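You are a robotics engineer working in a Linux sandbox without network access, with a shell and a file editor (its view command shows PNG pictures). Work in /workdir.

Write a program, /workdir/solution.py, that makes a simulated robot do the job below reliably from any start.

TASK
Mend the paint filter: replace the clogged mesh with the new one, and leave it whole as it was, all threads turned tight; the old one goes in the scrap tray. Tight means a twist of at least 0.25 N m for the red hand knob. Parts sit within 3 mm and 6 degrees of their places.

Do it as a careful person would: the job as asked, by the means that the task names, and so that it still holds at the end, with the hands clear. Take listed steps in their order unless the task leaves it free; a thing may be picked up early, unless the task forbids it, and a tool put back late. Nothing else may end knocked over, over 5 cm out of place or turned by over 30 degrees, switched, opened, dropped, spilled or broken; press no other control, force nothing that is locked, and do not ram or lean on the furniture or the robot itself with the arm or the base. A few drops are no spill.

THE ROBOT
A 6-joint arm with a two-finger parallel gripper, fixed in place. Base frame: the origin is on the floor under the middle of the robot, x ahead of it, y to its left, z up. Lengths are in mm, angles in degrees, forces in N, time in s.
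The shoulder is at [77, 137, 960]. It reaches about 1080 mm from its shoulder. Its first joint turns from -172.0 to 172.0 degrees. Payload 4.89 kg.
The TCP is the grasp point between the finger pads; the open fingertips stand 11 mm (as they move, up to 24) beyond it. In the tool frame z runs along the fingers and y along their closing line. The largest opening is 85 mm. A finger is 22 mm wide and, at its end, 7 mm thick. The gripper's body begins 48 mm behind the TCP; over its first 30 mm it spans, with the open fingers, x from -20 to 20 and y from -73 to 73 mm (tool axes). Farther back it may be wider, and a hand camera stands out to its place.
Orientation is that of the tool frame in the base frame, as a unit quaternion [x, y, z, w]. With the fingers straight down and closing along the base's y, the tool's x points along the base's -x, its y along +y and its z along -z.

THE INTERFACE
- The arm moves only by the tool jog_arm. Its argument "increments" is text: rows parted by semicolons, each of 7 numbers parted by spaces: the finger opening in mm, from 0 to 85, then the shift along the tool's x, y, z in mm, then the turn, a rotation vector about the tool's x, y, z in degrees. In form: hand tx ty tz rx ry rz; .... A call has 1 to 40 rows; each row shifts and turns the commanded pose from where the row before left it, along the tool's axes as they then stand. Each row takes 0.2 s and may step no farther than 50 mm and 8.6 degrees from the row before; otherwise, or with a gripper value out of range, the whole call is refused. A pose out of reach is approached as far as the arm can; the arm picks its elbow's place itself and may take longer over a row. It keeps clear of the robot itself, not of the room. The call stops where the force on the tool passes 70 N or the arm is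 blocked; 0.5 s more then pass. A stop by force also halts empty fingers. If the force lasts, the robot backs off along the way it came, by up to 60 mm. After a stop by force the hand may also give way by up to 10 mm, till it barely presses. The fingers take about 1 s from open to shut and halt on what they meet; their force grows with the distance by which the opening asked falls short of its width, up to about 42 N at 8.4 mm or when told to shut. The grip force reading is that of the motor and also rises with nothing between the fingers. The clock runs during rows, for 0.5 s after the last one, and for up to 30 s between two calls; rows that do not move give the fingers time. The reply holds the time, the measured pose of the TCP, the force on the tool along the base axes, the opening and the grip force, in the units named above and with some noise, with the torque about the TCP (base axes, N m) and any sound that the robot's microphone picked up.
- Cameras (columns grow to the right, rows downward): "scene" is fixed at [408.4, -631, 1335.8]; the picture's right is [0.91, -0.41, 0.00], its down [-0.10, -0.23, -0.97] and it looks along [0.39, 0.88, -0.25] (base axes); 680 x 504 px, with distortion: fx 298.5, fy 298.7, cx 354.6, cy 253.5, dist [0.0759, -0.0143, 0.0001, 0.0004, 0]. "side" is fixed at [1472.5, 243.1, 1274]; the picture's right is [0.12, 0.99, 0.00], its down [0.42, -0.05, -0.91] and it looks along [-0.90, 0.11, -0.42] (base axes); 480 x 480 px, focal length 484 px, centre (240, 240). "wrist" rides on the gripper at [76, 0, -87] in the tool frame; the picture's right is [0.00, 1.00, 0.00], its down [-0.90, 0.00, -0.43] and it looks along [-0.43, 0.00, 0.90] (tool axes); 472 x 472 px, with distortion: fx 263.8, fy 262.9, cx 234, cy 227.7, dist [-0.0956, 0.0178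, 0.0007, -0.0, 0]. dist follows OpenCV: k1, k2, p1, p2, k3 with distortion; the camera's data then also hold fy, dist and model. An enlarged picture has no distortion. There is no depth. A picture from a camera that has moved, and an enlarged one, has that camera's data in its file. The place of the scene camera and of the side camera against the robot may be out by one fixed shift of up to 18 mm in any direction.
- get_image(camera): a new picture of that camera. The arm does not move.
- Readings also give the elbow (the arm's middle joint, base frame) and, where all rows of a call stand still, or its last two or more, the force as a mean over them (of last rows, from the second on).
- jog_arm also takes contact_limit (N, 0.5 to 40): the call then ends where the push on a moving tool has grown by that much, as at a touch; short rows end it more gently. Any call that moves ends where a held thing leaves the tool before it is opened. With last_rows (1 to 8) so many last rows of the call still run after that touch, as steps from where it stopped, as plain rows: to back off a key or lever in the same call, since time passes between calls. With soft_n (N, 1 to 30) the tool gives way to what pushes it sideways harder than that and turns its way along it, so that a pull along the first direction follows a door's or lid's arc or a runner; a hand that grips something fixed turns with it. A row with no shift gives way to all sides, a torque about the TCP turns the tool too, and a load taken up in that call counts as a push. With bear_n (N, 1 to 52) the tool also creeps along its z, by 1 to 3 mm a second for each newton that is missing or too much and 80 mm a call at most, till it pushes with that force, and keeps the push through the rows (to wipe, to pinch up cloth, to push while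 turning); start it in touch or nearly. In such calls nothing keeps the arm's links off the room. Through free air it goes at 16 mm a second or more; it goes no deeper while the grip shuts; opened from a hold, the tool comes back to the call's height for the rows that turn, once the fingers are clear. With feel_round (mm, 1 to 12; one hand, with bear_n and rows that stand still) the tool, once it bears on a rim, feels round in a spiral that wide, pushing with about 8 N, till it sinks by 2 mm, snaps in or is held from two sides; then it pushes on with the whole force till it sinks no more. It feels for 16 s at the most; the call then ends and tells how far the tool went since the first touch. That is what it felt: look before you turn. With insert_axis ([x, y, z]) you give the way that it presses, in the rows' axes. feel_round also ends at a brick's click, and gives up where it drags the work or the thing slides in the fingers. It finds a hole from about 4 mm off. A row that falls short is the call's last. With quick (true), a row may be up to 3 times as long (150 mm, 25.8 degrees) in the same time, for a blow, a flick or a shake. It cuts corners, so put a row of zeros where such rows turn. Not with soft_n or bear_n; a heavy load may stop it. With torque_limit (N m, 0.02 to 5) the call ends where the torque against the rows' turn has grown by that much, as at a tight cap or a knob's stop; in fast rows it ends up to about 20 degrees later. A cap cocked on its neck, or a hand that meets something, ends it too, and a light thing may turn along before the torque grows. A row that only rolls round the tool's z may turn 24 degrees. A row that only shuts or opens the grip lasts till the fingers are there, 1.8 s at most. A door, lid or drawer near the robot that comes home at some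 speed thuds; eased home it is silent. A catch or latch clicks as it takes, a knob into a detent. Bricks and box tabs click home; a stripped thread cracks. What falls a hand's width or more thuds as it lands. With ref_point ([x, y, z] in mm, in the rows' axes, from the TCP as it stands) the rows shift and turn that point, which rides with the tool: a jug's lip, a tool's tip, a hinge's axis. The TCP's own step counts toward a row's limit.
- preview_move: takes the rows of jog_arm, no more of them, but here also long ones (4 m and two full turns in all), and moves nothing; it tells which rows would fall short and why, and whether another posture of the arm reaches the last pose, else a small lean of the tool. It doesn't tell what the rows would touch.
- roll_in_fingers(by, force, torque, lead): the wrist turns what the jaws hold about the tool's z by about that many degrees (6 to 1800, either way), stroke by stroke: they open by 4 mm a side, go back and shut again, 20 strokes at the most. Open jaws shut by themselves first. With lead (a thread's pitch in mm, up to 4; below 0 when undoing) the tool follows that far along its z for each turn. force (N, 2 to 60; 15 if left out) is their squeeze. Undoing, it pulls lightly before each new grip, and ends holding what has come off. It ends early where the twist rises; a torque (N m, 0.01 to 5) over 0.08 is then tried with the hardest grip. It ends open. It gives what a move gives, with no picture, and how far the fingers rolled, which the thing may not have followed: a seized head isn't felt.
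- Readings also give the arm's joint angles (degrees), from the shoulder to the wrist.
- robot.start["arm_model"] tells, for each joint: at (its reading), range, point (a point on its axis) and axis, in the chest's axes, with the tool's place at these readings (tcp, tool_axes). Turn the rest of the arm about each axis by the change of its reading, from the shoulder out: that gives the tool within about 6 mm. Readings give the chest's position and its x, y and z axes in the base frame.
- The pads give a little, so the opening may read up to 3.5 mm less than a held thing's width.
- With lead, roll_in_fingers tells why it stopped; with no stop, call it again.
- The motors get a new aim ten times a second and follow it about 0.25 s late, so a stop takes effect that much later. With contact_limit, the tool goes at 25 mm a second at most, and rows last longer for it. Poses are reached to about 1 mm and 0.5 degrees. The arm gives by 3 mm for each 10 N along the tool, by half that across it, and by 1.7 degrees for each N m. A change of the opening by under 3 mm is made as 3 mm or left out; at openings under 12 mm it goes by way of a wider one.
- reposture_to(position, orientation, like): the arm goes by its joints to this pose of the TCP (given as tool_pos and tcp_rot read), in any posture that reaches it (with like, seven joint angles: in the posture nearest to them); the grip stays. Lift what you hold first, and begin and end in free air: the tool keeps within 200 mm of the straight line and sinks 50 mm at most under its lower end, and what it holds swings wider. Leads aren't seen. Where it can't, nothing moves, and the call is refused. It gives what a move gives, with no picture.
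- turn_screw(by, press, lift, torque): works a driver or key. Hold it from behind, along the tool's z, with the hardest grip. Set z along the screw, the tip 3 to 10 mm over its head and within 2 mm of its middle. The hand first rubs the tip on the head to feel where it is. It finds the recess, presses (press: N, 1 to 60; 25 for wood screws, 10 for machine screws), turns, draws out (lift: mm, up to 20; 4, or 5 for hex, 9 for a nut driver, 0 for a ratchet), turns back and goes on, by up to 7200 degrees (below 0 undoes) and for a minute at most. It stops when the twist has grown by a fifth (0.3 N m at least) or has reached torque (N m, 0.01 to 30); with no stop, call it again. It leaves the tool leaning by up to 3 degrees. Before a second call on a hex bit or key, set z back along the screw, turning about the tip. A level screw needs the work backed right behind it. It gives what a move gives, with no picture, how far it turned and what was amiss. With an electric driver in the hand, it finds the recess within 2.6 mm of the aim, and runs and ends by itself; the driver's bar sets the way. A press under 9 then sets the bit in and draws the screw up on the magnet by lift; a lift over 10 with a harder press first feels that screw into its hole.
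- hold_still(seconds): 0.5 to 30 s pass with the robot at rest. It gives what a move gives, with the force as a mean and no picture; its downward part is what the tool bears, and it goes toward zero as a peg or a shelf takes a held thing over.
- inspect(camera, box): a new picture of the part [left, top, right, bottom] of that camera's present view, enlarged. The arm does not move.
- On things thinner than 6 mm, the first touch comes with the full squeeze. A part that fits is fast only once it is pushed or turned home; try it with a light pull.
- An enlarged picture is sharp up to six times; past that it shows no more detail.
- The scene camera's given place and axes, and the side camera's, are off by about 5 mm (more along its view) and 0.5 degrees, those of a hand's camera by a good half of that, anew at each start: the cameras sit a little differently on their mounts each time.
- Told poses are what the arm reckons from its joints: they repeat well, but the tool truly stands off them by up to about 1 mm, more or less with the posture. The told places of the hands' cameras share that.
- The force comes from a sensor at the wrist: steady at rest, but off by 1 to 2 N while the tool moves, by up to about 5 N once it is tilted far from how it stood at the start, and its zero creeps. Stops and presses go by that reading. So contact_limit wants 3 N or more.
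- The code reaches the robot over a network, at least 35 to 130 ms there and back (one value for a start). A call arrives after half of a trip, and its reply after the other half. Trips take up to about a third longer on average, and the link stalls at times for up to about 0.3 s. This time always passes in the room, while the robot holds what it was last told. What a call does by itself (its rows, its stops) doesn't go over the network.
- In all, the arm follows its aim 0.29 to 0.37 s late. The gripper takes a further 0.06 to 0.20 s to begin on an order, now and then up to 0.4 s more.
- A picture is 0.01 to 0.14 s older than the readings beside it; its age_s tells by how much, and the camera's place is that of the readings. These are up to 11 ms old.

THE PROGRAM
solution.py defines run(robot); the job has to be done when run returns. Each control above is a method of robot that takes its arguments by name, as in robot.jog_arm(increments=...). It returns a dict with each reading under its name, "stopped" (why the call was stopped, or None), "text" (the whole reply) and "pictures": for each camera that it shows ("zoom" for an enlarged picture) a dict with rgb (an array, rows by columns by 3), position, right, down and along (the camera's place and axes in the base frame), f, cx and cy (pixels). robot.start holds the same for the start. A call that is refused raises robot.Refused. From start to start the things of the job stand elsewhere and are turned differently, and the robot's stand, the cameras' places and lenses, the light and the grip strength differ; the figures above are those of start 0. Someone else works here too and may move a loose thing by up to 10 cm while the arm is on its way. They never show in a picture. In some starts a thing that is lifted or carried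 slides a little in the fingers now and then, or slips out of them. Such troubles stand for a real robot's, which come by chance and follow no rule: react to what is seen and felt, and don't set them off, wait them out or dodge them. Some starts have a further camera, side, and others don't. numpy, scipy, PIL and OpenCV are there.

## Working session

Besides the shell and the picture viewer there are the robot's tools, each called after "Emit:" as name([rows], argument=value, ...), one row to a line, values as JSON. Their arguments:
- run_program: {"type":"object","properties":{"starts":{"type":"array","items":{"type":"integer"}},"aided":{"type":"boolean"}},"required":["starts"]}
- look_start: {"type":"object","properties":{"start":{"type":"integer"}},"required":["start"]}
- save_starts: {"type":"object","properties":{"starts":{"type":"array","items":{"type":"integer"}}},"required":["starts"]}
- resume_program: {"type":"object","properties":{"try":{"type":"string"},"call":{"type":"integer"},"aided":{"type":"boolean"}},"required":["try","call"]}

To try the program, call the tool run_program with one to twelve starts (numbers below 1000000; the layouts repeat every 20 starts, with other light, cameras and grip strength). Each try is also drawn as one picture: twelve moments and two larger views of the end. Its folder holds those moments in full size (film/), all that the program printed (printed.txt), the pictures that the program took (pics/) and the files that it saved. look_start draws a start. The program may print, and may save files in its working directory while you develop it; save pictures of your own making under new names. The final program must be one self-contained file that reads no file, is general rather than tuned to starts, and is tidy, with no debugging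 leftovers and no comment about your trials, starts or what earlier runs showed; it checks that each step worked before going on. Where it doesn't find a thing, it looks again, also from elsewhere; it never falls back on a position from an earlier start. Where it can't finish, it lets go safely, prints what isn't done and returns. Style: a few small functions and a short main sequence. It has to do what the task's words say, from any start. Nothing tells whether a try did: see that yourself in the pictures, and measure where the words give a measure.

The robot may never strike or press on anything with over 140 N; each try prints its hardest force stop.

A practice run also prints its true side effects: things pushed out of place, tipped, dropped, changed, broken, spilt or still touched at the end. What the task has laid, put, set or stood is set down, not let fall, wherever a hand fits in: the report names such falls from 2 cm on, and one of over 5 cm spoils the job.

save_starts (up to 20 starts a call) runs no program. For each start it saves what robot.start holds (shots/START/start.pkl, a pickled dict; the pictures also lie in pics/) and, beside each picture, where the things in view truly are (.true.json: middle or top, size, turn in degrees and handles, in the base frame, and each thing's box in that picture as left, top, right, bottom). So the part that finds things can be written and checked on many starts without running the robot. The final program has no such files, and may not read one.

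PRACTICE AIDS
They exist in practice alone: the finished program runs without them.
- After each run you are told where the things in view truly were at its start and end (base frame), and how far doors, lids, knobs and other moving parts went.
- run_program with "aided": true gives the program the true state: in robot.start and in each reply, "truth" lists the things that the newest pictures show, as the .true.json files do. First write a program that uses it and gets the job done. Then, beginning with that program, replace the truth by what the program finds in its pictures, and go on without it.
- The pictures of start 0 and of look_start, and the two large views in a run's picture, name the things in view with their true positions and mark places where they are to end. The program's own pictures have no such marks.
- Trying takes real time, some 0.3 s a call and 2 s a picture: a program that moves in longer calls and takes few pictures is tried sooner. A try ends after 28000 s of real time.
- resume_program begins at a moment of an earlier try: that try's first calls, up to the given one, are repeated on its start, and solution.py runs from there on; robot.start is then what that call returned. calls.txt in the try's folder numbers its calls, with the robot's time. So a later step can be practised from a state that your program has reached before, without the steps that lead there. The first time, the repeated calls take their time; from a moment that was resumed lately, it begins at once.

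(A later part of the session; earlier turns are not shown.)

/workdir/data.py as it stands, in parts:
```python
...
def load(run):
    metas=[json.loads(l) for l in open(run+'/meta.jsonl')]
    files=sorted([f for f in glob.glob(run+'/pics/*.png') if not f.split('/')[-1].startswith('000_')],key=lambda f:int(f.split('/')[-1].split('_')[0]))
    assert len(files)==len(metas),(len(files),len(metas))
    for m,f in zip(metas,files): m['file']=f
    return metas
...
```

Emit:
run_program(starts=[0,1,3,5,6,9,11,13], aided=true)

```text
start 0: the program ran to its end; ended at 1368 s after 626 calls; force stops 0; side effects: none; picture: runs/018_start0/film.png
truly, at the start (base frame, mm): new mesh middle [758.0, 515.0, 760.0], turned -160.0 degrees; filter housing middle [660.0, 375.0, 804.0], turned 0.0 degrees; brass seal collar middle [660.0, 375.0, 847.0], turned 0.0 degrees; red hand knob middle [660.0, 375.0, 865.0], turned 0.0 degrees; scrap tray top [826.0, 295.0, 739.0], turned 3.0 degrees; steel upright middle [400.0, 310.0, 827.0], turned 0.0 degrees; upright socket box middle [305.0, 238.0, 790.0], turned 0.0 degrees; steel upright middle [310.0, 310.0, 827.0], turned 0.0 degrees; steel upright middle [400.0, 400.0, 827.0], turned 0.0 degrees
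truly, at the end (base frame, mm): new mesh middle [661.0, 375.0, 792.0], turned 150.0 degrees; filter housing middle [660.0, 374.0, 804.0], turned 104.0 degrees; brass seal collar middle [660.0, 375.0, 847.0], turned -99.0 degrees; red hand knob middle [660.0, 375.0, 865.0], turned 25.0 degrees; clogged mesh middle [818.0, 293.0, 764.0], turned 9.0 degrees; scrap tray top [826.0, 295.0, 739.0], turned 3.0 degrees; scrap tray middle [826.0, 295.0, 750.0], turned 3.0 degrees; steel upright middle [399.0, 399.0, 827.0], turned -4.0 degrees; steel upright middle [400.0, 310.0, 827.0], turned -1.0 degrees; leaflet middle [775.0, 670.0, 868.0], turned 4.0 degrees; rock wool slab middle [355.0, 510.0, 826.0], turned 0.0 degrees; steel upright middle [310.0, 400.0, 827.0], turned 0.0 degrees; black leakage switch middle [978.0, 330.0, 772.0], turned 0.0 degrees; steel upright middle [310.0, 310.0, 827.0], turned 0.0 degrees; white blanking piece middle [965.0, 470.0, 746.0], turned 0.0 degrees; upright socket box middle [305.0, 238.0, 790.0], turned 0.0 degrees
Looking again: TEST DROP red knob.
Looking again: the red knob slipped out of the fingers.
Looking again: TEST DROP housing.
Looking again: TEST DROP pressure ring.
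Looking again: TEST DROP clogged mesh.
Looking again: the brass collar slipped out of the fingers.

start 1: the program ran to its end; ended at 800 s after 376 calls; force stops 0; side effects: none; picture: runs/018_start1/film.png
truly, at the start (base frame, mm): new mesh middle [589.0, 519.0, 760.0], turned -92.0 degrees; filter housing middle [660.0, 375.0, 804.0], turned 0.0 degrees; brass seal collar middle [660.0, 375.0, 847.0], turned 0.0 degrees; red hand knob middle [660.0, 375.0, 865.0], turned 0.0 degrees; scrap tray top [852.0, 349.0, 739.0], turned -14.0 degrees
truly, at the end (base frame, mm): new mesh middle [589.0, 519.0, 760.0], turned -92.0 degrees; white pressure ring middle [570.0, 269.0, 743.0], turned -60.0 degrees; filter housing middle [663.0, 298.0, 772.0], turned -79.0 degrees; brass seal collar middle [525.0, 464.0, 741.0], turned 60.0 degrees; red hand knob middle [729.0, 485.0, 747.0], turned 68.0 degrees; clogged mesh middle [884.0, 348.0, 754.0], turned -74.0 degrees; scrap tray top [852.0, 349.0, 739.0], turned -14.0 degrees; steel upright middle [400.0, 310.0, 827.0], turned 0.0 degrees; steel upright middle [400.0, 400.0, 827.0], turned 0.0 degrees; steel upright middle [310.0, 310.0, 827.0], turned 0.0 degrees
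Looking again: TEST DROP red knob.
Looking again: TEST DROP housing.
Looking again: TEST DROP clogged mesh.
Stopped, as the clogged mesh is not to be found on the table. Not done: scrap the clogged mesh; fit the new mesh; fit the pressure ring; fit the housing; fit the brass collar; fit the red knob; tighten the knob

start 3: the program ran to its end; ended at 520 s after 225 calls; force stops 0; side effects: none; picture: runs/018_start3/film.png
truly, at the start (base frame, mm): new mesh middle [403.0, 711.0, 760.0], turned 132.0 degrees; filter housing middle [560.0, 525.0, 804.0], turned 0.0 degrees; brass seal collar middle [560.0, 525.0, 847.0], turned 0.0 degrees; red hand knob middle [560.0, 525.0, 865.0], turned 0.0 degrees; scrap tray top [721.0, 519.0, 739.0], turned 10.0 degrees
truly, at the end (base frame, mm): new mesh middle [403.0, 711.0, 760.0], turned 132.0 degrees; filter housing middle [560.0, 525.0, 804.0], turned 0.0 degrees; brass seal collar middle [560.0, 525.0, 847.0], turned 0.0 degrees; red hand knob middle [579.0, 782.0, 751.0], turned 129.0 degrees; scrap tray top [721.0, 519.0, 739.0], turned 10.0 degrees; leaflet middle [632.0, 894.0, 868.0], turned -4.0 degrees; rock wool slab middle [255.0, 660.0, 826.0], turned 0.0 degrees; steel upright middle [300.0, 552.0, 827.0], turned 0.0 degrees
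Looking again: TEST DROP red knob.
Stopped, as the place for the red knob is out of reach. Not done: take off the red knob; take off the brass collar; take off the housing; take off the pressure ring; scrap the clogged mesh; fit the new mesh; fit the pressure ring; fit the housing; fit the brass collar; fit the red knob; tighten the knob

start 5: the program ran to its end; ended at 1178 s after 558 calls; force stops 0; side effects: none; picture: runs/018_start5/film.png
truly, at the start (base frame, mm): new mesh middle [437.0, 487.0, 760.0], turned 32.0 degrees; filter housing middle [610.0, 525.0, 804.0], turned 0.0 degrees; brass seal collar middle [610.0, 525.0, 847.0], turned 0.0 degrees; red hand knob middle [610.0, 525.0, 865.0], turned 0.0 degrees; scrap tray top [789.0, 624.0, 739.0], turned -20.0 degrees; steel upright middle [350.0, 460.0, 827.0], turned 0.0 degrees
truly, at the end (base frame, mm): new mesh middle [437.0, 487.0, 760.0], turned 32.0 degrees; white pressure ring middle [540.0, 585.0, 743.0], turned 122.0 degrees; filter housing middle [627.0, 448.0, 772.0], turned -69.0 degrees; brass seal collar middle [760.0, 495.0, 741.0], turned 30.0 degrees; red hand knob middle [490.0, 615.0, 747.0], turned -30.0 degrees; clogged mesh middle [812.0, 615.0, 754.0], turned -126.0 degrees; scrap tray top [789.0, 624.0, 739.0], turned -20.0 degrees; steel upright middle [350.0, 550.0, 827.0], turned 0.0 degrees; steel upright middle [350.0, 460.0, 827.0], turned 0.0 degrees; steel upright middle [260.0, 550.0, 827.0], turned 0.0 degrees; rock wool slab middle [305.0, 660.0, 826.0], turned 0.0 degrees; steel upright middle [260.0, 460.0, 827.0], turned 0.0 degrees; upright socket box middle [255.0, 388.0, 790.0], turned 0.0 degrees; leaflet middle [603.0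, 901.0, 868.0], turned -8.0 degrees
Looking again: TEST DROP red knob.
Looking again: the housing slipped out of the fingers.
Looking again: TEST DROP housing.
Looking again: TEST DROP pressure ring.
Looking again: the pressure ring slipped out of the fingers.
Looking again: TEST DROP clogged mesh.
Stopped, as the clogged mesh is not to be found on the table. Not done: scrap the clogged mesh; fit the new mesh; fit the pressure ring; fit the housing; fit the brass collar; fit the red knob; tighten the knob

start 6: the program ran to its end; ended at 696 s after 327 calls; force stops 0; side effects: pf bowl on the floor; picture: runs/018_start6/film.png
truly, at the start (base frame, mm): new mesh middle [374.0, 420.0, 760.0], turned -30.0 degrees; filter housing middle [510.0, 525.0, 804.0], turned 0.0 degrees; brass seal collar middle [510.0, 525.0, 847.0], turned 0.0 degrees; red hand knob middle [510.0, 525.0, 865.0], turned 0.0 degrees; scrap tray top [688.0, 534.0, 739.0], turned 16.0 degrees; scrap tray middle [688.0, 534.0, 750.0], turned 16.0 degrees; steel upright middle [250.0, 460.0, 827.0], turned 0.0 degrees; black leakage switch middle [828.0, 480.0, 772.0], turned 0.0 degrees
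truly, at the end (base frame, mm): new mesh middle [374.0, 420.0, 760.0], turned -30.0 degrees; white pressure ring middle [510.0, 525.0, 825.0], turned 0.0 degrees; filter housing middle [467.0, 804.0, 24.0], turned -122.0 degrees; brass seal collar middle [585.0, 644.0, 741.0], turned -30.0 degrees; red hand knob middle [496.0, 630.0, 747.0], turned 30.0 degrees; clogged mesh middle [510.0, 525.0, 792.0], turned 0.0 degrees; scrap tray top [688.0, 534.0, 739.0], turned 16.0 degrees; steel upright middle [250.0, 460.0, 827.0], turned 0.0 degrees; steel upright middle [250.0, 550.0, 827.0], turned 0.0 degrees; steel upright middle [160.0, 460.0, 827.0], turned 0.0 degrees
Looking again: TEST DROP red knob.
Looking again: the housing slipped out of the fingers.
Stopped, as the housing is not to be found on the table. Not done: take off the housing; take off the pressure ring; scrap the clogged mesh; fit the new mesh; fit the pressure ring; fit the housing; fit the brass collar; fit the red knob; tighten the knob

start 9: the program ran to its end; ended at 775 s after 318 calls; force stops 0; side effects: pressed on pf head with the arm or base; picture: runs/018_start9/film.png
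truly, at the start (base frame, mm): new mesh middle [606.0, 455.0, 760.0], turned -38.0 degrees; filter housing middle [610.0, 375.0, 804.0], turned 0.0 degrees; brass seal collar middle [610.0, 375.0, 847.0], turned 0.0 degrees; red hand knob middle [610.0, 375.0, 865.0], turned 0.0 degrees; scrap tray top [803.0, 322.0, 739.0], turned 8.0 degrees; steel upright middle [350.0, 310.0, 827.0], turned 0.0 degrees; steel upright middle [350.0, 400.0, 827.0], turned 0.0 degrees; steel upright middle [260.0, 310.0, 827.0], turned 0.0 degrees; steel upright middle [260.0, 400.0, 827.0], turned 0.0 degrees; rock wool slab middle [305.0, 510.0, 826.0], turned 0.0 degrees; upright socket box middle [255.0, 238.0, 790.0], turned 0.0 degrees
truly, at the end (base frame, mm): new mesh middle [606.0, 455.0, 760.0], turned -38.0 degrees; filter housing middle [610.0, 375.0, 804.0], turned 0.0 degrees; brass seal collar middle [610.0, 375.0, 847.0], turned 0.0 degrees; red hand knob middle [714.0, 579.0, 747.0], turned -44.0 degrees; scrap tray top [803.0, 322.0, 739.0], turned 8.0 degrees; leaflet middle [650.0, 699.0, 868.0], turned 19.0 degrees; white blanking piece middle [915.0, 470.0, 746.0], turned 0.0 degrees; scrap tray middle [803.0, 322.0, 750.0], turned 8.0 degrees; surge protector base middle [998.0, 470.0, 763.0], turned 0.0 degrees; black leakage switch middle [928.0, 330.0, 772.0], turned 0.0 degrees; green circuit breaker middle [1057.0, 480.0, 772.0], turned 0.0 degrees; red main switch middle [998.0, 360.0, 772.0], turned 0.0 degrees; steel upright middle [350.0, 400.0, 827.0], turned 0.0 degrees; rock wool slab middle [305.0, 510.0, 826.0], turned 0.0 degrees; yellow circuit breaker middle [1057.0, 370.0, 772.0], turned 0.0 degrees; yellow circuit breaker middle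 [1105.0, 480.0, 772.0], turned 0.0 degrees
Looking again: TEST DROP red knob.
Looking again: the arm did not get through (stopped in row 3: the arm was blocked (forearm on something outside); the commanded pose is now the measured one).
Looking again: the arm did not get through (stopped in row 3: the arm was blocked (forearm on something outside); the commanded pose is now the measured one).
Looking again: the arm did not get through (stopped in row 4: the arm was blocked (forearm on something outside); the commanded pose is now the measured one).
Looking again: the arm did not get through (stopped in row 4: the arm was blocked (forearm on something outside); the commanded pose is now the measured one).
Looking again: the arm did not get through (stopped in row 3: the arm was blocked (forearm on something outside); the commanded pose is now the measured one).
Looking again: the arm did not get through (stopped in row 3: the arm was blocked (forearm on something outside); the commanded pose is now the measured one).
Looking again: the arm did not get through (stopped in row 3: the arm was blocked (forearm on something outside); the commanded pose is now the measured one).
Stopped, as the red knob does not get to its place. Not done: take off the red knob; take off the brass collar; take off the housing; take off the pressure ring; scrap the clogged mesh; fit the new mesh; fit the pressure ring; fit the housing; fit the brass collar; fit the red knob; tighten the knob

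start 11: the program ran to its end; ended at 1168 s after 557 calls; force stops 0; side effects: none; picture: runs/018_start11/film.png
truly, at the start (base frame, mm): new mesh middle [454.0, 470.0, 760.0], turned -98.0 degrees; filter housing middle [560.0, 475.0, 804.0], turned 0.0 degrees; brass seal collar middle [560.0, 475.0, 847.0], turned 0.0 degrees; red hand knob middle [560.0, 475.0, 865.0], turned 0.0 degrees; scrap tray top [742.0, 482.0, 739.0], turned 8.0 degrees
truly, at the end (base frame, mm): new mesh middle [454.0, 470.0, 760.0], turned -98.0 degrees; white pressure ring middle [256.0, 380.0, 749.0], turned -5.0 degrees; filter housing middle [679.0, 338.0, 772.0], turned -8.0 degrees; brass seal collar middle [470.0, 370.0, 741.0], turned -60.0 degrees; red hand knob middle [502.0, 340.0, 747.0], turned 60.0 degrees; clogged mesh middle [560.0, 475.0, 792.0], turned 0.0 degrees; scrap tray top [742.0, 482.0, 739.0], turned 8.0 degrees; scrap tray middle [742.0, 482.0, 750.0], turned 8.0 degrees; black leakage switch middle [878.0, 430.0, 772.0], turned 0.0 degrees; white blanking piece middle [865.0, 570.0, 746.0], turned 0.0 degrees; red main switch middle [948.0, 460.0, 772.0], turned 0.0 degrees; leaflet middle [612.0, 714.0, 868.0], turned 7.0 degrees; surge protector base middle [948.0, 570.0, 763.0], turned 0.0 degrees; orange surge cartridge middle [915.0, 350.0, 760.0], turned 0.0 degrees; orange surge cartridge middle [955.0, 350.0, 760.0], turned 0.0 degrees; yellow circuit breaker middle [1007.0, 470.0, 772.0], turned 0.0 degrees
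Looking again: TEST DROP red knob.
Looking again: TEST DROP housing.
Looking again: TEST DROP pressure ring.
Stopped, as the pressure ring is not to be found on the table. Not done: take off the pressure ring; scrap the clogged mesh; fit the new mesh; fit the pressure ring; fit the housing; fit the brass collar; fit the red knob; tighten the knob

start 13: the program ran to its end; ended at 1078 s after 504 calls; force stops 0; side effects: none; picture: runs/018_start13/film.png
truly, at the start (base frame, mm): new mesh middle [698.0, 378.0, 760.0], turned 86.0 degrees; filter housing middle [660.0, 475.0, 804.0], turned 0.0 degrees; brass seal collar middle [660.0, 475.0, 847.0], turned 0.0 degrees; red hand knob middle [660.0, 475.0, 865.0], turned 0.0 degrees; scrap tray top [845.0, 438.0, 739.0], turned -22.0 degrees; steel upright middle [310.0, 500.0, 827.0], turned 0.0 degrees; steel upright middle [310.0, 410.0, 827.0], turned 0.0 degrees; rock wool slab middle [355.0, 610.0, 826.0], turned 0.0 degrees; steel upright middle [400.0, 500.0, 827.0], turned 0.0 degrees; steel upright middle [400.0, 410.0, 827.0], turned 0.0 degrees; upright socket box middle [305.0, 338.0, 790.0], turned 0.0 degrees; leaflet middle [55.0, 789.0, 868.0], turned 0.0 degrees; short top track middle [60.0, 347.0, 748.0], turned 0.0 degrees
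truly, at the end (base frame, mm): new mesh middle [660.0, 475.0, 792.0], turned 132.0 degrees; filter housing middle [661.0, 475.0, 804.0], turned -1.0 degrees; brass seal collar middle [660.0, 474.0, 847.0], turned 174.0 degrees; red hand knob middle [660.0, 475.0, 865.0], turned -152.0 degrees; clogged mesh middle [827.0, 437.0, 754.0], turned -82.0 degrees; scrap tray top [845.0, 438.0, 739.0], turned -22.0 degrees; steel upright middle [400.0, 500.0, 827.0], turned 0.0 degrees; scrap tray middle [845.0, 438.0, 750.0], turned -22.0 degrees; steel upright middle [400.0, 410.0, 827.0], turned 0.0 degrees; leaflet middle [631.0, 786.0, 868.0], turned 16.0 degrees; rock wool slab middle [355.0, 610.0, 826.0], turned 0.0 degrees; steel upright middle [310.0, 500.0, 827.0], turned 0.0 degrees; black leakage switch middle [978.0, 430.0, 772.0], turned 0.0 degrees; steel upright middle [310.0, 410.0, 827.0], turned 0.0 degrees; white blanking piece middle [965.0, 570.0, 746.0], turned 0.0 degrees; upright socket box middle [305.0, 338.0, 790.0], turned 0.0 degrees
Looking again: TEST DROP red knob.
Looking again: the brass collar slipped out of the fingers.
Looking again: TEST DROP housing.
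Looking again: TEST DROP pressure ring.
Looking again: TEST DROP clogged mesh.
```

```bash
cd /workdir && cut -c1-190 runs/018_start9/log.txt | awk '/TEST DROP/{f=1} f' | grep -v "survey/fly" | head -60; echo; grep -n "##\|heard\|LUMPS" runs/018_start6/log.txt | cut -c1-250; grep -B6 "housing slipped" runs/018_start6/log.txt | cut -c1-200
```

```text
## Looking again: TEST DROP red knob.
122 269s let_go [682.7 483.3 862.4] tilt 40.8 j6 28.1 F [ 0.3  0.2 -1.2] T -0.01 w 53.6  
123 274s locate/look_at/stoop/fly [605.1 452.5 878.2] tilt 0.1 j6 6.6 F [0.2 0.  0.1] T 0.02 w 53.6  
124 276s locate/look_at/stoop [605.1 452.5 878.2] tilt 0.1 j6 6.6 F [0.2 0.1 0. ] T 0.02 w 53.6  
125    SEE red knob NONE [690.7 474.2 813.3] off [  0.9 -12.2   0.4] tilt 44/180 az -156 yaw 79 sc 0.08 q 0.06 err [ -15.6 -101.3   57.7]
   places red knob [(0.24, [714.0, 580.0]), (0.12, [606.0, 454.0]), (0.11, [657.0, 384.0]), (0.1, [910.0, 466.0]), (0.1, [934.0, 360.0]), (0.1, [622.0, 387.0])]
142 320s locate/search/pick_out/look_at/fly [ 707.4  580.1 1095.3] tilt 12.0 j6 -152.1 F [ 0.2 -0.4 -0.3] T 0.03 w 53.6  
143    SEE red knob ok [713.8 580.9 753. ] off [-0.   0.6 -6.2] tilt 3/180 az 148 yaw 16 sc 0.56 q 0.64 err [ 0.2  1.7 -6. ]
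   PLAN red knob [710.5 568.  761.2] roll 137 tilt 49 gap 0 inside 2
   PLAN red knob [710.5 568.  761.2] roll 137 tilt 49 gap 0 inside 2
160 358s take_off/pick/reach_for/set_fingers [ 730.3  605.8 1096. ] tilt 18.1 j6 157.5 F [ 0.1  0.4 -0.2] T -0.01 w 53.6  
161 363s take_off/pick/reach_for/travel/fly [ 710.6  567.3 1095.7] tilt 49.2 j6 137.0 F [1.8 0.7 0.1] T 0.14 w 53.6  
162 367s take_off/pick/reach_for/travel [710.4 568.4 798.1] tilt 49.3 j6 137.0 F [1.6 0.6 0.6] T 0.12 w 53.6  ['the forearm leant on something, up to 18 N']
163    SEE red knob ok [714.3 580.2 751.3] off [ 0.5 -0.7 -1.7] tilt 1/180 az 10 yaw 16 sc 0.55 q 0.70 err [ 0.1  1.2 -7.7]
164 369s take_off/pick/reach_for [701.1 568.8 807.6] tilt 49.9 j6 137.7 F [2.2 1.  0. ] T 0.17 w 53.6 stopped in row 3: the arm was blocked (forearm on something  ['the forearm leant on some
## Looking again: the arm did not get through (stopped in row 3: the arm was blocked (forearm on something outside); the commanded pose is now the measured one).
165 371s let_go [701.1 568.6 853. ] tilt 50.0 j6 137.6 F [ 1.8  1.2 -0.4] T 0.13 w 53.6  ['hardest press of base, trunk or arm so far: 77 N', 'stops so far: 1']
166 376s locate/look_at/fly [712.5 574.  912.5] tilt 0.2 j6 133.9 F [-0.5 -0.1  0.4] T 0.03 w 53.6  ['hardest press of base, trunk or arm so far: 77 N', 'stops so far: 1']
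167    SEE red knob ok [714.  580.6 751.5] off [-0.3  0.4  0.2] tilt 0/180 az -109 yaw 16 sc 0.50 q 0.71 err [-0.   1.7 -7.5]
   PLAN red knob [710.8 567.5 761. ] roll 138 tilt 50 gap 0 inside 1
   PLAN red knob [710.8 567.5 761. ] roll 138 tilt 50 gap 0 inside 1
184 414s take_off/pick/reach_for/set_fingers [ 743.   585.5 1095.7] tilt 17.9 j6 -157.9 F [ 0.3 -0.2 -0.2] T 0.01 w 53.6  ['hardest press of base, trunk or arm so far: 77 N', 'stops so far: 
185 423s take_off/pick/reach_for/travel/fly [ 720.5  573.3 1095. ] tilt 39.5 j6 48.8 F [1.1 0.4 0.5] T 0.07 w 53.6  ['hardest press of base, trunk or arm so far: 77 N', 'stops so far: 1']
186 428s take_off/pick/reach_for/travel/fly [ 711.   567.5 1095.4] tilt 50.3 j6 138.2 F [1.8 0.9 0.1] T 0.14 w 53.6  ['hardest press of base, trunk or arm so far: 77 N', 'stops so far: 1']
187 432s take_off/pick/reach_for/travel [712.  568.4 803.5] tilt 50.7 j6 138.1 F [1.6 0.7 0.1] T 0.12 w 53.6  ['the forearm leant on something, up to 50 N', 'hardest press of base, trunk or 
188    SEE red knob ok [714.3 580.2 751.1] off [ 0.3 -0.4 -0.4] tilt 1/180 az 56 yaw 16 sc 0.55 q 0.69 err [ 0.2  1.1 -7.9]
189 434s take_off/pick/reach_for [711.3 568.4 802.7] tilt 50.6 j6 138.1 F [-1.2 -1.4 -1.3] T -0.02 w 53.6 stopped in row 3: the arm was blocked (forearm on something  ['the forearm leant on 
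## Looking again: the arm did not get through (stopped in row 3: the arm was blocked (forearm on something outside); the commanded pose is now the measured one).
190 436s let_go [711.7 569.7 845.8] tilt 50.6 j6 138.1 F [2.2 0.6 0.5] T 0.19 w 53.6  ['the forearm leant on something, up to 55 N', 'hardest press of base, trunk or arm so far: 78 N', 'stop
191 441s locate/look_at/fly [714.2 574.9 896.5] tilt 0.2 j6 135.2 F [-0.5 -0.4  0.6] T 0.02 w 53.6  ['hardest press of base, trunk or arm so far: 78 N', 'stops so far: 2']
192    SEE red knob ok [714.2 580.6 751.3] off [-0.1  0.5  0.1] tilt 0/180 az -91 yaw 16 sc 0.50 q 0.69 err [ 0.2  1.7 -7.7]
   PLAN red knob [711.  567.6 761. ] roll 138 tilt 50 gap 0 inside 3
   PLAN red knob [711.  567.6 761. ] roll 138 tilt 50 gap 0 inside 3
209 479s take_off/pick/reach_for/set_fingers [ 744.9  585.8 1094.6] tilt 17.9 j6 -157.7 F [-0.1  0.  -0.3] T 0.0 w 53.6  ['hardest press of base, trunk or arm so far: 78 N', 'stops so far: 2
210 488s take_off/pick/reach_for/travel/fly [ 721.6  573.1 1094.4] tilt 39.9 j6 48.7 F [0.8 0.7 0.4] T 0.02 w 53.6  ['hardest press of base, trunk or arm so far: 78 N', 'stops so far: 2']
211 493s take_off/pick/reach_for/travel/fly [ 711.3  567.8 1095.3] tilt 50.5 j6 138.5 F [1.6 0.7 0.4] T 0.14 w 53.6  ['hardest press of base, trunk or arm so far: 78 N', 'stops so far: 2']
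212 497s take_off/pick/reach_for/travel [711.1 568.3 803.6] tilt 50.9 j6 138.5 F [1.8 1.1 0.1] T 0.14 w 53.6  ['the forearm leant on something, up to 45 N', 'hardest press of base, trunk or 
213    SEE red knob ok [714.4 580.3 751.4] off [ 0.2 -0.4  0.2] tilt 1/180 az 64 yaw 16 sc 0.55 q 0.70 err [ 0.4  1.1 -7.6]
214 499s take_off/pick/reach_for [711.5 567.4 801.1] tilt 50.3 j6 138.2 F [4.5 3.7 1.1] T 0.28 w 53.6 stopped in row 4: the arm was blocked (forearm on something  ['the forearm leant on some
## Looking again: the arm did not get through (stopped in row 4: the arm was blocked (forearm on something outside); the commanded pose is now the measured one).
215 502s let_go [708.1 561.9 854.7] tilt 50.3 j6 137.9 F [ 1.4  1.  -0.1] T 0.08 w 53.6  ['the forearm leant on something, up to 58 N', 'hardest press of base, trunk or arm so far: 80 N', 's
216 507s locate/look_at/fly [712.7 574.1 895.1] tilt 0.1 j6 136.0 F [ 0.  -0.7  0.1] T 0.03 w 53.6  ['hardest press of base, trunk or arm so far: 80 N', 'stops so far: 3']
217    SEE red knob ok [713.9 580.5 751.2] off [-0.6  0.2 -0.2] tilt 0/180 az -97 yaw 16 sc 0.50 q 0.69 err [-0.1  1.6 -7.8]
   PLAN red knob [710.7 567.5 761. ] roll 138 tilt 50 gap 0 inside 3
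   PLAN red knob [710.7 567.5 761. ] roll 138 tilt 50 gap 0 inside 3
234 546s take_off/pick/reach_for/set_fingers [ 743.4  585.8 1095.3] tilt 18.0 j6 -157.8 F [ 0.2 -0.4  0.1] T 0.01 w 53.6  ['hardest press of base, trunk or arm so far: 80 N', 'stops so far: 
235 555s take_off/pick/reach_for/travel/fly [ 720.5  572.6 1095.6] tilt 39.9 j6 48.6 F [1.6 0.7 0.8] T 0.1 w 53.6  ['hardest press of base, trunk or arm so far: 80 N', 'stops so far: 3']
236 559s take_off/pick/reach_for/travel/fly [ 710.5  567.3 1095.1] tilt 50.5 j6 138.0 F [2.3 1.5 0.4] T 0.17 w 53.6  ['hardest press of base, trunk or arm so far: 80 N', 'stops so far: 3']
237 563s take_off/pick/reach_for/travel [710.8 567.6 802.6] tilt 50.7 j6 138.1 F [2.  0.9 0.8] T 0.16 w 53.6  ['the forearm leant on something, up to 36 N', 'hardest press of base, trunk or 
238    SEE red knob ok [714.4 580.4 751.2] off [ 0.5 -0.1 -0.1] tilt 1/180 az 51 yaw 16 sc 0.54 q 0.72 err [ 0.3  1.3 -7.8]
239 566s take_off/pick/reach_for [709.3 560.6 809.1] tilt 50.5 j6 138.1 F [2.6 1.1 0.3] T 0.2 w 53.6 stopped in row 4: the arm was blocked (forearm on something  ['the forearm leant on somet
## Looking again: the arm did not get through (stopped in row 4: the arm was blocked (forearm on something outside); the commanded pose is now the measured one).
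240 568s let_go [709.2 560.7 853.5] tilt 50.5 j6 138.1 F [1.8 0.9 0.3] T 0.12 w 53.6  ['hardest press of base, trunk or arm so far: 80 N', 'stops so far: 4']
241 573s locate/look_at/fly [712.8 573.8 893.6] tilt 0.2 j6 136.0 F [-0.2 -0.6  0.7] T 0.0 w 53.6  ['hardest press of base, trunk or arm so far: 80 N', 'stops so far: 4']
242    SEE red knob ok [714.1 580.6 751.3] off [-0.3  0.3  0.1] tilt 0/180 az -94 yaw 16 sc 0.49 q 0.72 err [ 0.1  1.7 -7.7]
   PLAN red knob [710.9 567.6 761. ] roll 138 tilt 50 gap 0 inside 1
   PLAN red knob [710.9 567.6 761. ] roll 138 tilt 50 gap 0 inside 1
259 612s take_off/pick/reach_for/set_fingers [ 743.6  585.6 1095. ] tilt 17.9 j6 -157.7 F [ 0.  -0.4  0.3] T 0.02 w 53.6  ['hardest press of base, trunk or arm so far: 80 N', 'stops so far: 
260 621s take_off/pick/reach_for/travel/fly [ 720.7  572.9 1095.2] tilt 39.9 j6 49.0 F [1.5 0.9 1. ] T 0.07 w 53.6  ['hardest press of base, trunk or arm so far: 80 N', 'stops so far: 4']
261 626s take_off/pick/reach_for/travel/fly [ 711.   567.4 1095.8] tilt 50.1 j6 138.0 F [2.1 0.9 0.8] T 0.17 w 53.6  ['hardest press of base, trunk or arm so far: 80 N', 'stops so far: 4']

120:## Looking again: TEST DROP red knob.
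136:   LUMPS [[548.0, 619.0]] truth [('red hand knob', [545.0, 620.0, 751.0], 41)]
194:## Done: take off the red knob
218:## Done: take off the brass collar
232:233 500s take_off/park/_clumsy/carry_to/travel/fly [512.3 423.3 964.7] tilt 0.6 j6 73.1 F [ 0.3 -0.3 -0.9] T 0.03 w 35.9 stopped in row 16: the held thing left the tool; the command ['heard: thud']
233:## Looking again: the housing slipped out of the fingers.
235:235 504s let_go [ 512.5  423.2 1010. ] tilt 0.6 j6 73.1 F [ 0.9 -0.6 -1.1] T 0.03 w 59.9  ['heard: thud, thud, thud']
247:   LUMPS [] truth [('filter housing', [467.0, 804.0, 24.0], 90)]
282:   LUMPS [] truth [('filter housing', [467.0, 804.0, 24.0], 90)]
292:   LUMPS [] truth [('filter housing', [467.0, 804.0, 24.0], 90)]
302:   LUMPS [] truth [('filter housing', [467.0, 804.0, 24.0], 90)]
303:## Stopped, as the housing is not to be found on the table. Not done: take off the housing; take off the pressure ring; scrap the clogged mesh; fit the new mesh; fit the pressure ring; fit the housing; fit the brass collar; fit the red knob; tigh
230 490s take_off/pick/close_on/set_fingers [511.6 525.7 839.3] tilt 0.1 j6 -7.1 F [ 0.2  0.3 -0.5] T 0.05 w 47.4  
231 496s take_off/pick/rise [511.6 525.3 954.9] tilt 0.1 j6 -7.1 F [ 0.4 -0.4 -2.1] T 0.02 w 47.4  
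232    SEE housing ok [511.6 523.8 956.3] off [-0.  -0.3 -0.1] tilt 0/0 az -145 yaw 0 sc 0.62 q 0.96 err [ 1.7 -0.1  0.3]
   HOLD [ 1.  -1.1 -1.4] axis [0.1 0.1]
   PLAN housing [512.9 419.7 807.6] roll 75 tilt 0 gap 35 inside 0
233 500s take_off/park/_clumsy/carry_to/travel/fly [512.3 423.3 964.7] tilt 0.6 j6 73.1 F [ 0.3 -0.3 -0.9] T 0.03 w 35.9 stopped in row 16: the held thing left the tool; the command ['heard: thud']
## Looking again: the housing slipped out of the fingers.
```

```bash
cd /workdir && grep "##\|FIT\|LUMPS\|PLAN\|NONE\|heard" runs/018_start0/log.txt | cut -c1-170; awk '/TEST DROP clogged/{f=1} f' runs/018_start1/log.txt | grep "##\|FIT\|LUMPS\|PLAN\|SEE\|heard\|places" | cut -c1-200 | head -24
```

```text
5    SEE red knob NONE [912.1 266.1 900.6] off [ 48.5  -5.2 -48.4] tilt 32/0 az -143 yaw -14 sc 0.19 q 0.29 err [ 257.2 -105.1   25.4]
   PLAN red knob [658.4 374.9 885.1] roll 21 tilt 0 gap 52 inside 0
   PLAN red knob [627.7 479.6 766.9] roll -30 tilt 0 gap 29 inside 0
## Looking again: TEST DROP red knob.
125    SEE red knob NONE [618.3 492.4 808.9] off [-2.2 10.4 -1.6] tilt 57/180 az -25 yaw 92 sc 0.15 q 0.29 err [ 45.2 -39.5  55.3]
   PLAN red knob [561.7 522.3 760.2] roll 122 tilt 51 gap 0 inside 3
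   PLAN red knob [561.7 522.3 760.2] roll 122 tilt 51 gap 0 inside 2
   PLAN red knob [523.4 426.7 768.6] roll 139 tilt 40 gap 31 inside 0
   PLAN red knob [514.7 410.9 770.4] roll -61 tilt 0 gap 29 inside 0
   PLAN red knob [523.4 419.2 768.5] roll 138 tilt 40 gap 30 inside 0
192 432s take_off/park/lay_down/_clumsy/set_down/carry_to/travel/fly [518.6 409.9 877.5] tilt 0.5 j6 40.1 F [ 0.1 -0.4  0. ] T 0.03 w 24.0 stopped in row 20: the held thi
## Looking again: the red knob slipped out of the fingers.
196    SEE red knob NONE [518.5 415.6 841.7] off [  8.7   2.7 -18.4] tilt 91/0 az 165 yaw -105 sc 0.20 q 0.38 err [89.1 26.5 94.9]
## Done: take off the red knob
   PLAN brass collar [658.4 374.9 867.1] roll 6 tilt 0 gap 52 inside 0
   PLAN brass collar [642.9 479.  761.4] roll 75 tilt 0 gap 31 inside 0
## Done: take off the brass collar
   PLAN housing [658.4 374.9 839.1] roll 6 tilt 0 gap 52 inside 0
   PLAN housing [628.2 269.2 807.4] roll -2 tilt 0 gap 30 inside 0
## Looking again: TEST DROP housing.
252    SEE housing NONE [623.7 261.2 844.6] off [-4.4 -8.9  6.4] tilt 33/0 az 54 yaw -7 sc 0.20 q 0.31 err [-4.9  8.  41.4]
## Done: take off the housing
   PLAN pressure ring [658.4 374.9 843.1] roll 6 tilt 0 gap 55 inside 0
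   PLAN pressure ring [568.5 479.5 761.3] roll -13 tilt 0 gap 35 inside 0
## Looking again: TEST DROP pressure ring.
290    SEE pressure ring NONE [566.3 474.9 780.4] off [  3.1 -10.7  -3.5] tilt 41/90 az -37 yaw 36 sc 0.14 q 0.25 err [ 23.2 -21.   25.3]
308    SEE pressure ring NONE [535.  494.2 738.7] off [ -2.7  -4.1 -11.9] tilt 6/90 az -15 yaw 0 sc 0.24 q 0.23 err [ -4.8  -4.6 -18.2]
   LUMPS [[538.0, 499.0], [386.0, 460.0], [372.0, 493.0], [403.0, 356.0], [348.0, 482.0]] truth [('white pressure ring', [539.0, 499.0, 749.0], 90)]
311    FIT pressure ring q 0.88 sc 0.58 [542.7 505.7 749.5] tilt 90 az 58
313    FIT pressure ring q 0.19 sc 0.22 [534.1 507.7 764.8] tilt 86 az 81
316    FIT pressure ring q 0.27 sc 0.22 [546.1 491.1 723.9] tilt 87 az 151
319    FIT pressure ring q 0.14 sc 0.25 [513.9 493.7 770.1] tilt 96 az -156
322    FIT pressure ring q 0.91 sc 0.60 [533.2 491.9 749. ] tilt 90 az -122
325    FIT pressure ring q 0.16 sc 0.25 [541.7 481.9 764. ] tilt 85 az -84
328    FIT pressure ring q 0.31 sc 0.24 [534.3 497.5 719.8] tilt 90 az -50
330    FIT pressure ring q 0.16 sc 0.20 [558.2 503.5 770.7] tilt 89 az 23
   PLAN pressure ring [534.8 494.6 766.4] roll -23 tilt 0 gap 54 inside 0
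   PLAN pressure ring [523.4 422.8 762. ] roll 139 tilt 40 gap 32 inside 0
   PLAN pressure ring [523.6 422.3 762.1] roll 138 tilt 40 gap 32 inside 0
   PLAN pressure ring [519.4 457.7 760.6] roll 3 tilt 50 gap 29 inside 0
## Done: take off the pressure ring
   PLAN clogged mesh [658.4 374.9 826.1] roll 6 tilt 0 gap 40 inside 0
   PLAN clogged mesh [825.2 293.9 798.3] roll -3 tilt 1 gap 10 inside 0
## Looking again: TEST DROP clogged mesh.
392    SEE clogged mesh NONE [826.1 290.5 814.2] off [ 4.4 -8.  -6.7] tilt 31/0 az -40 yaw 6 sc 0.17 q 0.23 err [-1.8  5.7 28.8]
## Done: scrap the clogged mesh
   PLAN new mesh [756.6 515.6 794. ] roll -33 tilt 0 gap 32 inside 0
   PLAN new mesh [657.7 373.5 826.4] roll 6 tilt 0 gap 40 inside 0
## Done: fit the new mesh
   PLAN pressure ring [508.2 449.5 761. ] roll -27 tilt 0 gap 27 inside 0
   PLAN pressure ring [659.3 373.8 843.6] roll 6 tilt 0 gap 55 inside 0
## Done: fit the pressure ring
   PLAN housing [614.9 236.8 806.3] roll 70 tilt 1 gap 38 inside 0
   PLAN housing [658.8 376.3 839.1] roll 6 tilt 0 gap 50 inside 0
## Done: fit the housing
   PLAN brass collar [644.3 479.3 761.1] roll 74 tilt 0 gap 34 inside 0
   PLAN brass collar [658.  375.9 868.1] roll 6 tilt 0 gap 71 inside 0
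483 1054s fit/carry_to/travel/fly [648.  450.2 922.4] tilt 0.2 j6 55.0 F [ 0.  -0.2 -0.6] T 0.03 w 14.8 stopped in row 10: the held thing left the tool; the command ['hea
## Looking again: the brass collar slipped out of the fingers.
487    SEE brass collar NONE [636.6 444.9 918.7] off [-11.1  -4.3  11.8] tilt 2/0 az 35 yaw -43 sc 0.11 q 0.22 err [-10.6 -25.2 171.7]
   PLAN brass collar [647.2 472.4 762.4] roll -29 tilt 12 gap 30 inside 0
   PLAN brass collar [662.2 374.1 868.7] roll 5 tilt 12 gap 80 inside 0
## Done: fit the brass collar
   PLAN red knob [446.9 385.3 765.7] roll -154 tilt 23 gap 20 inside 0
   PLAN red knob [651.  375.1 891.7] roll 22 tilt 24 gap 54 inside 0
## Done: fit the red knob
   PLAN red knob [658.6 375.  892.1] roll 22 tilt 0 gap 71 inside 0
## Done: tighten the knob
## Looking again: TEST DROP clogged mesh.
240    SEE clogged mesh NONE [843.8 351.3 818. ] off [-12.4   0.9  -3.4] tilt 34/90 az -158 yaw -59 sc 0.12 q 0.18 err [-27.3   8.5  43.3]
   places clogged mesh [(0.25, [911.0, 598.0]), (0.21, [588.0, 519.0]), (0.16, [1035.0, 437.0]), (0.15, [877.0, 593.0]), (0.14, [1037.0, 466.0]), (0.14, [942.0, 585.0])]
259    SEE clogged mesh NONE [876.7 600.9 790.1] off [0.1 8.3 4.3] tilt 13/90 az 140 yaw 0 sc 0.20 q 0.17 err [ -3.  249.2  11.7]
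261    SEE clogged mesh NONE [940.9 586.2 786.8] off [-0.7  0.8  1. ] tilt 20/90 az -81 yaw 0 sc 0.17 q 0.16 err [ 55.5 246.8   9.4]
   LUMPS [] truth [('clogged mesh', [884.0, 348.0, 754.0], 90)]
264    FIT clogged mesh q 0.14 sc 0.15 [893.7 349.4 784.5] tilt 91 az -28
267    FIT clogged mesh q 0.18 sc 0.12 [878.4 335.3 735.9] tilt 87 az -57
270    FIT clogged mesh q 0.27 sc 0.11 [874.3 318.6 777.3] tilt 94 az -83
273    FIT clogged mesh q 0.25 sc 0.22 [834.6 323.2 780.8] tilt 89 az -120
276    FIT clogged mesh q 0.12 sc 0.16 [837.8 376.2 764.7] tilt 89 az 151
279    FIT clogged mesh q 0.20 sc 0.20 [873.1 368.9 735.7] tilt 94 az 109
282    FIT clogged mesh q 0.21 sc 0.19 [874.2 383.5 760.1] tilt 89 az 85
284    FIT clogged mesh q 0.15 sc 0.13 [887.  349.5 749.1] tilt 88 az 35
   places clogged mesh [(0.26, [914.0, 595.0]), (0.19, [588.0, 519.0]), (0.17, [1036.0, 437.0]), (0.16, [1034.0, 252.0]), (0.14, [942.0, 588.0]), (0.14, [1037.0, 466.0])]
302    SEE clogged mesh NONE [942.4 588.2 776. ] off [ 0.8 -0.2 -9.8] tilt 16/90 az -91 yaw -0 sc 0.18 q 0.18 err [ 58.6 247.3  -1.9]
304    SEE clogged mesh NONE [876.7 601.1 789.3] off [0.1 7.5 3.5] tilt 13/90 az 145 yaw 0 sc 0.19 q 0.17 err [ -2.8 249.9  10.9]
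   LUMPS [[865.0, 170.0], [801.0, 168.0]] truth [('clogged mesh', [884.0, 348.0, 754.0], 90)]
307    FIT clogged mesh q 0.08 sc 0.07 [863.7 138.5 735.6] tilt 51 az -84
310    FIT clogged mesh q 0.14 sc 0.12 [865.4 162.4 729.8] tilt 97 az -90
312    FIT clogged mesh q 0.14 sc 0.14 [881.7 159.2 731.2] tilt 100 az -101
314    FIT clogged mesh q 0.12 sc 0.11 [842.  162.7 732.2] tilt 83 az -152
317    FIT clogged mesh q 0.03 sc 0.10 [845.9 169.5 748.9] tilt 65 az 149
320    FIT clogged mesh q 0.14 sc 0.17 [832.1 181.9 757.3] tilt 89 az 137
```

```bash
cd /workdir && for s in 0 1 5 6 11 13; do echo "== $s"; grep -h "leant\|blocked" runs/018_start$s/log.txt | cut -c1-200 | head -3; done; for s in 1 5 6 11 13; do echo "== $s"; grep "##\|LUMPS\|PLAN.*tilt [1-9]\|left the tool\|FIT.*q 0.[5-9]" runs/018_start$s/log.txt | grep -v "Done: fit" | cut -c1-125 | uniq | awk '/DROP clogged/{exit} 1'; done; python3 - <<'E'
import pickle
s=pickle.load(open('/workdir/shots/0/start.pkl','rb')); print(s['arm_model'])
E
```

```text
== 0
== 1
== 5
== 6
== 11
== 13
227 492s take_off/park/_clumsy [537.4 563.5 792.4] tilt 47.0 j6 -30.3 F [-0.3 -0.5 -0.6] T -0.03 w 27.9  ['the wrist leant on something, up to 7 N']
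== 1
## Looking again: TEST DROP red knob.
## Done: take off the red knob
## Done: take off the brass collar
## Looking again: TEST DROP housing.
## Done: take off the housing
## Done: take off the pressure ring
== 5
   PLAN red knob [533.1 630.1 767.3] roll 43 tilt 1 gap 30 inside 0
## Looking again: TEST DROP red knob.
   LUMPS [[554.0, 676.0]] truth [('red hand knob', [555.0, 672.0, 753.0], 90)]
146    FIT red knob q 0.82 sc 0.44 [556.7 681.5 751.1] tilt 90 az 72
158    FIT red knob q 0.59 sc 0.31 [551.8 667.6 753.3] tilt 90 az -108
   PLAN red knob [481.4 627.  768.8] roll 123 tilt 40 gap 27 inside 0
   PLAN red knob [481.4 627.5 766.3] roll 123 tilt 40 gap 27 inside 0
   PLAN red knob [480.9 625.6 761.3] roll -50 tilt 50 gap 24 inside 0
## Done: take off the red knob
## Done: take off the brass collar
236 497s take_off/pick/rise [608.9 524.5 909.3] tilt 0.2 j6 3.9 F [0.2 0.3 0.1] T -0.02 w 36.0 stopped in row 15: the held th
## Looking again: the housing slipped out of the fingers.
   PLAN housing [608.6 524.1 846.6] roll 4 tilt 2 gap 50 inside 0
## Looking again: TEST DROP housing.
## Done: take off the housing
## Looking again: TEST DROP pressure ring.
   LUMPS [[486.0, 381.0], [581.0, 316.0], [633.0, 236.0], [752.0, 314.0]] truth [('white pressure ring', [487.0, 382.0, 749.0
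323    FIT pressure ring q 0.88 sc 0.45 [489.3 374.3 749.5] tilt 90 az -65
325    FIT pressure ring q 0.83 sc 0.55 [488.9 374.2 749.4] tilt 90 az -65
332    FIT pressure ring q 0.80 sc 0.37 [482.1 389.6 749.8] tilt 90 az 115
335    FIT pressure ring q 0.86 sc 0.57 [482.7 389.3 749.4] tilt 90 az 115
   PLAN pressure ring [620.7 674.7 762.3] roll 42 tilt 40 gap 25 inside 0
   PLAN pressure ring [620.5 676.3 762.5] roll 42 tilt 40 gap 25 inside 0
   PLAN pressure ring [641.9 650.6 761.4] roll -105 tilt 50 gap 21 inside 0
372 772s take_off/park/_clumsy/set_down/carry_to/travel/fly [625.6 669.1 907.3] tilt 41.9 j6 5.3 F [-0.9 -2.5 -1.3] T 0.21 w 
## Looking again: the pressure ring slipped out of the fingers.
## Done: take off the pressure ring
   PLAN clogged mesh [758.8 619.4 798.1] roll -147 tilt 8 gap 10 inside 0
== 6
## Looking again: TEST DROP red knob.
   LUMPS [[548.0, 619.0]] truth [('red hand knob', [545.0, 620.0, 751.0], 41)]
161    FIT red knob q 0.76 sc 0.61 [553.2 616.  760. ] tilt 41 az -22
164    FIT red knob q 0.84 sc 0.48 [553.8 616.  759.8] tilt 42 az -21
   PLAN red knob [558.3 613.7 766.5] roll -134 tilt 40 gap 5 inside 0
   PLAN red knob [496.2 629.4 767.7] roll -7 tilt 1 gap 29 inside 0
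## Done: take off the red knob
   PLAN brass collar [586.4 645.6 760.8] roll 27 tilt 1 gap 31 inside 0
## Done: take off the brass collar
233 500s take_off/park/_clumsy/carry_to/travel/fly [512.3 423.3 964.7] tilt 0.6 j6 73.1 F [ 0.3 -0.3 -0.9] T 0.03 w 35.9 stop
## Looking again: the housing slipped out of the fingers.
   LUMPS [] truth [('filter housing', [467.0, 804.0, 24.0], 90)]
## Stopped, as the housing is not to be found on the table. Not done: take off the housing; take off the pressure ring; scrap
== 11
## Looking again: TEST DROP red knob.
   LUMPS [[519.0, 386.0]] truth [('red hand knob', [521.0, 384.0, 751.0], 48)]
150    FIT red knob q 0.81 sc 0.48 [513.9 383.4 759.3] tilt 48 az 177
152    FIT red knob q 0.82 sc 0.57 [513.9 383.3 759.2] tilt 48 az 177
   PLAN red knob [514.8 383.2 769.5] roll 33 tilt 20 gap 15 inside 0
   PLAN red knob [568.6 365.5 765.7] roll 42 tilt 27 gap 32 inside 0
## Done: take off the red knob
   PLAN brass collar [472.2 369.8 762.5] roll 58 tilt 1 gap 36 inside 0
## Done: take off the brass collar
## Looking again: TEST DROP housing.
## Done: take off the housing
## Looking again: TEST DROP pressure ring.
   LUMPS [[414.0, 221.0], [561.0, 526.0], [284.0, 198.0]] truth [('white pressure ring', [256.0, 380.0, 749.0], 90)]
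   LUMPS [[680.0, 380.0], [561.0, 526.0], [564.0, 401.0], [783.0, 223.0]] truth [('white pressure ring', [256.0, 380.0, 749.0
   LUMPS [[239.0, 604.0], [214.0, 593.0]] truth [('white pressure ring', [256.0, 380.0, 749.0], 90)]
   LUMPS [[501.0, 339.0], [674.0, 434.0]] truth [('white pressure ring', [256.0, 380.0, 749.0], 90)]
## Stopped, as the pressure ring is not to be found on the table. Not done: take off the pressure ring; scrap the clogged mes
== 13
## Looking again: TEST DROP red knob.
## Done: take off the red knob
151 336s take_off/pick/rise [659.4 473.6 901.1] tilt 0.2 j6 -2.1 F [ 0.4  0.  -0.1] T -0.03 w 14.5 stopped in row 8: the held
## Looking again: the brass collar slipped out of the fingers.
## Done: take off the brass collar
## Looking again: TEST DROP housing.
## Done: take off the housing
## Looking again: TEST DROP pressure ring.
## Done: take off the pressure ring
{'at': [-7.06, -0.35, 0.0, 101.09, 100.73, 90.07, -7.07], 'range': [[-170.0, 170.0], [-95.0, 112.0], [0.0, 0.0], [2.0, 164.0], [-66.0, 273.0], [-170.0, 170.0], [-175.0, 175.0]], 'point': [[60.0, 0.0, 0.0], [77.0, 137.0, 0.0], [77.0, 137.0, 0.0], [58.3, 7.3, 425.0], [440.5, -40.1, 352.0], [456.1, 85.9, 352.0], [555.3, 73.5, 252.0]], 'axis': [[0.0, 0.0, 1.0], [0.123, 0.9924, 0.0], [0.0, 0.0, 0.0], [0.123, 0.9924, 0.0], [-0.123, -0.9924, 0.0], [-0.9924, 0.123, 0.0001], [-0.0003, -0.0012, -1.0]], 'slides': [False, False, False, False, False, False, False], 'tcp': [555.3, 73.4, 109.9], 'tool_axes': [[-1.0, 0.0, 0.0003], [0.0, 1.0, -0.0012], [-0.0003, -0.0012, -1.0]]}
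```

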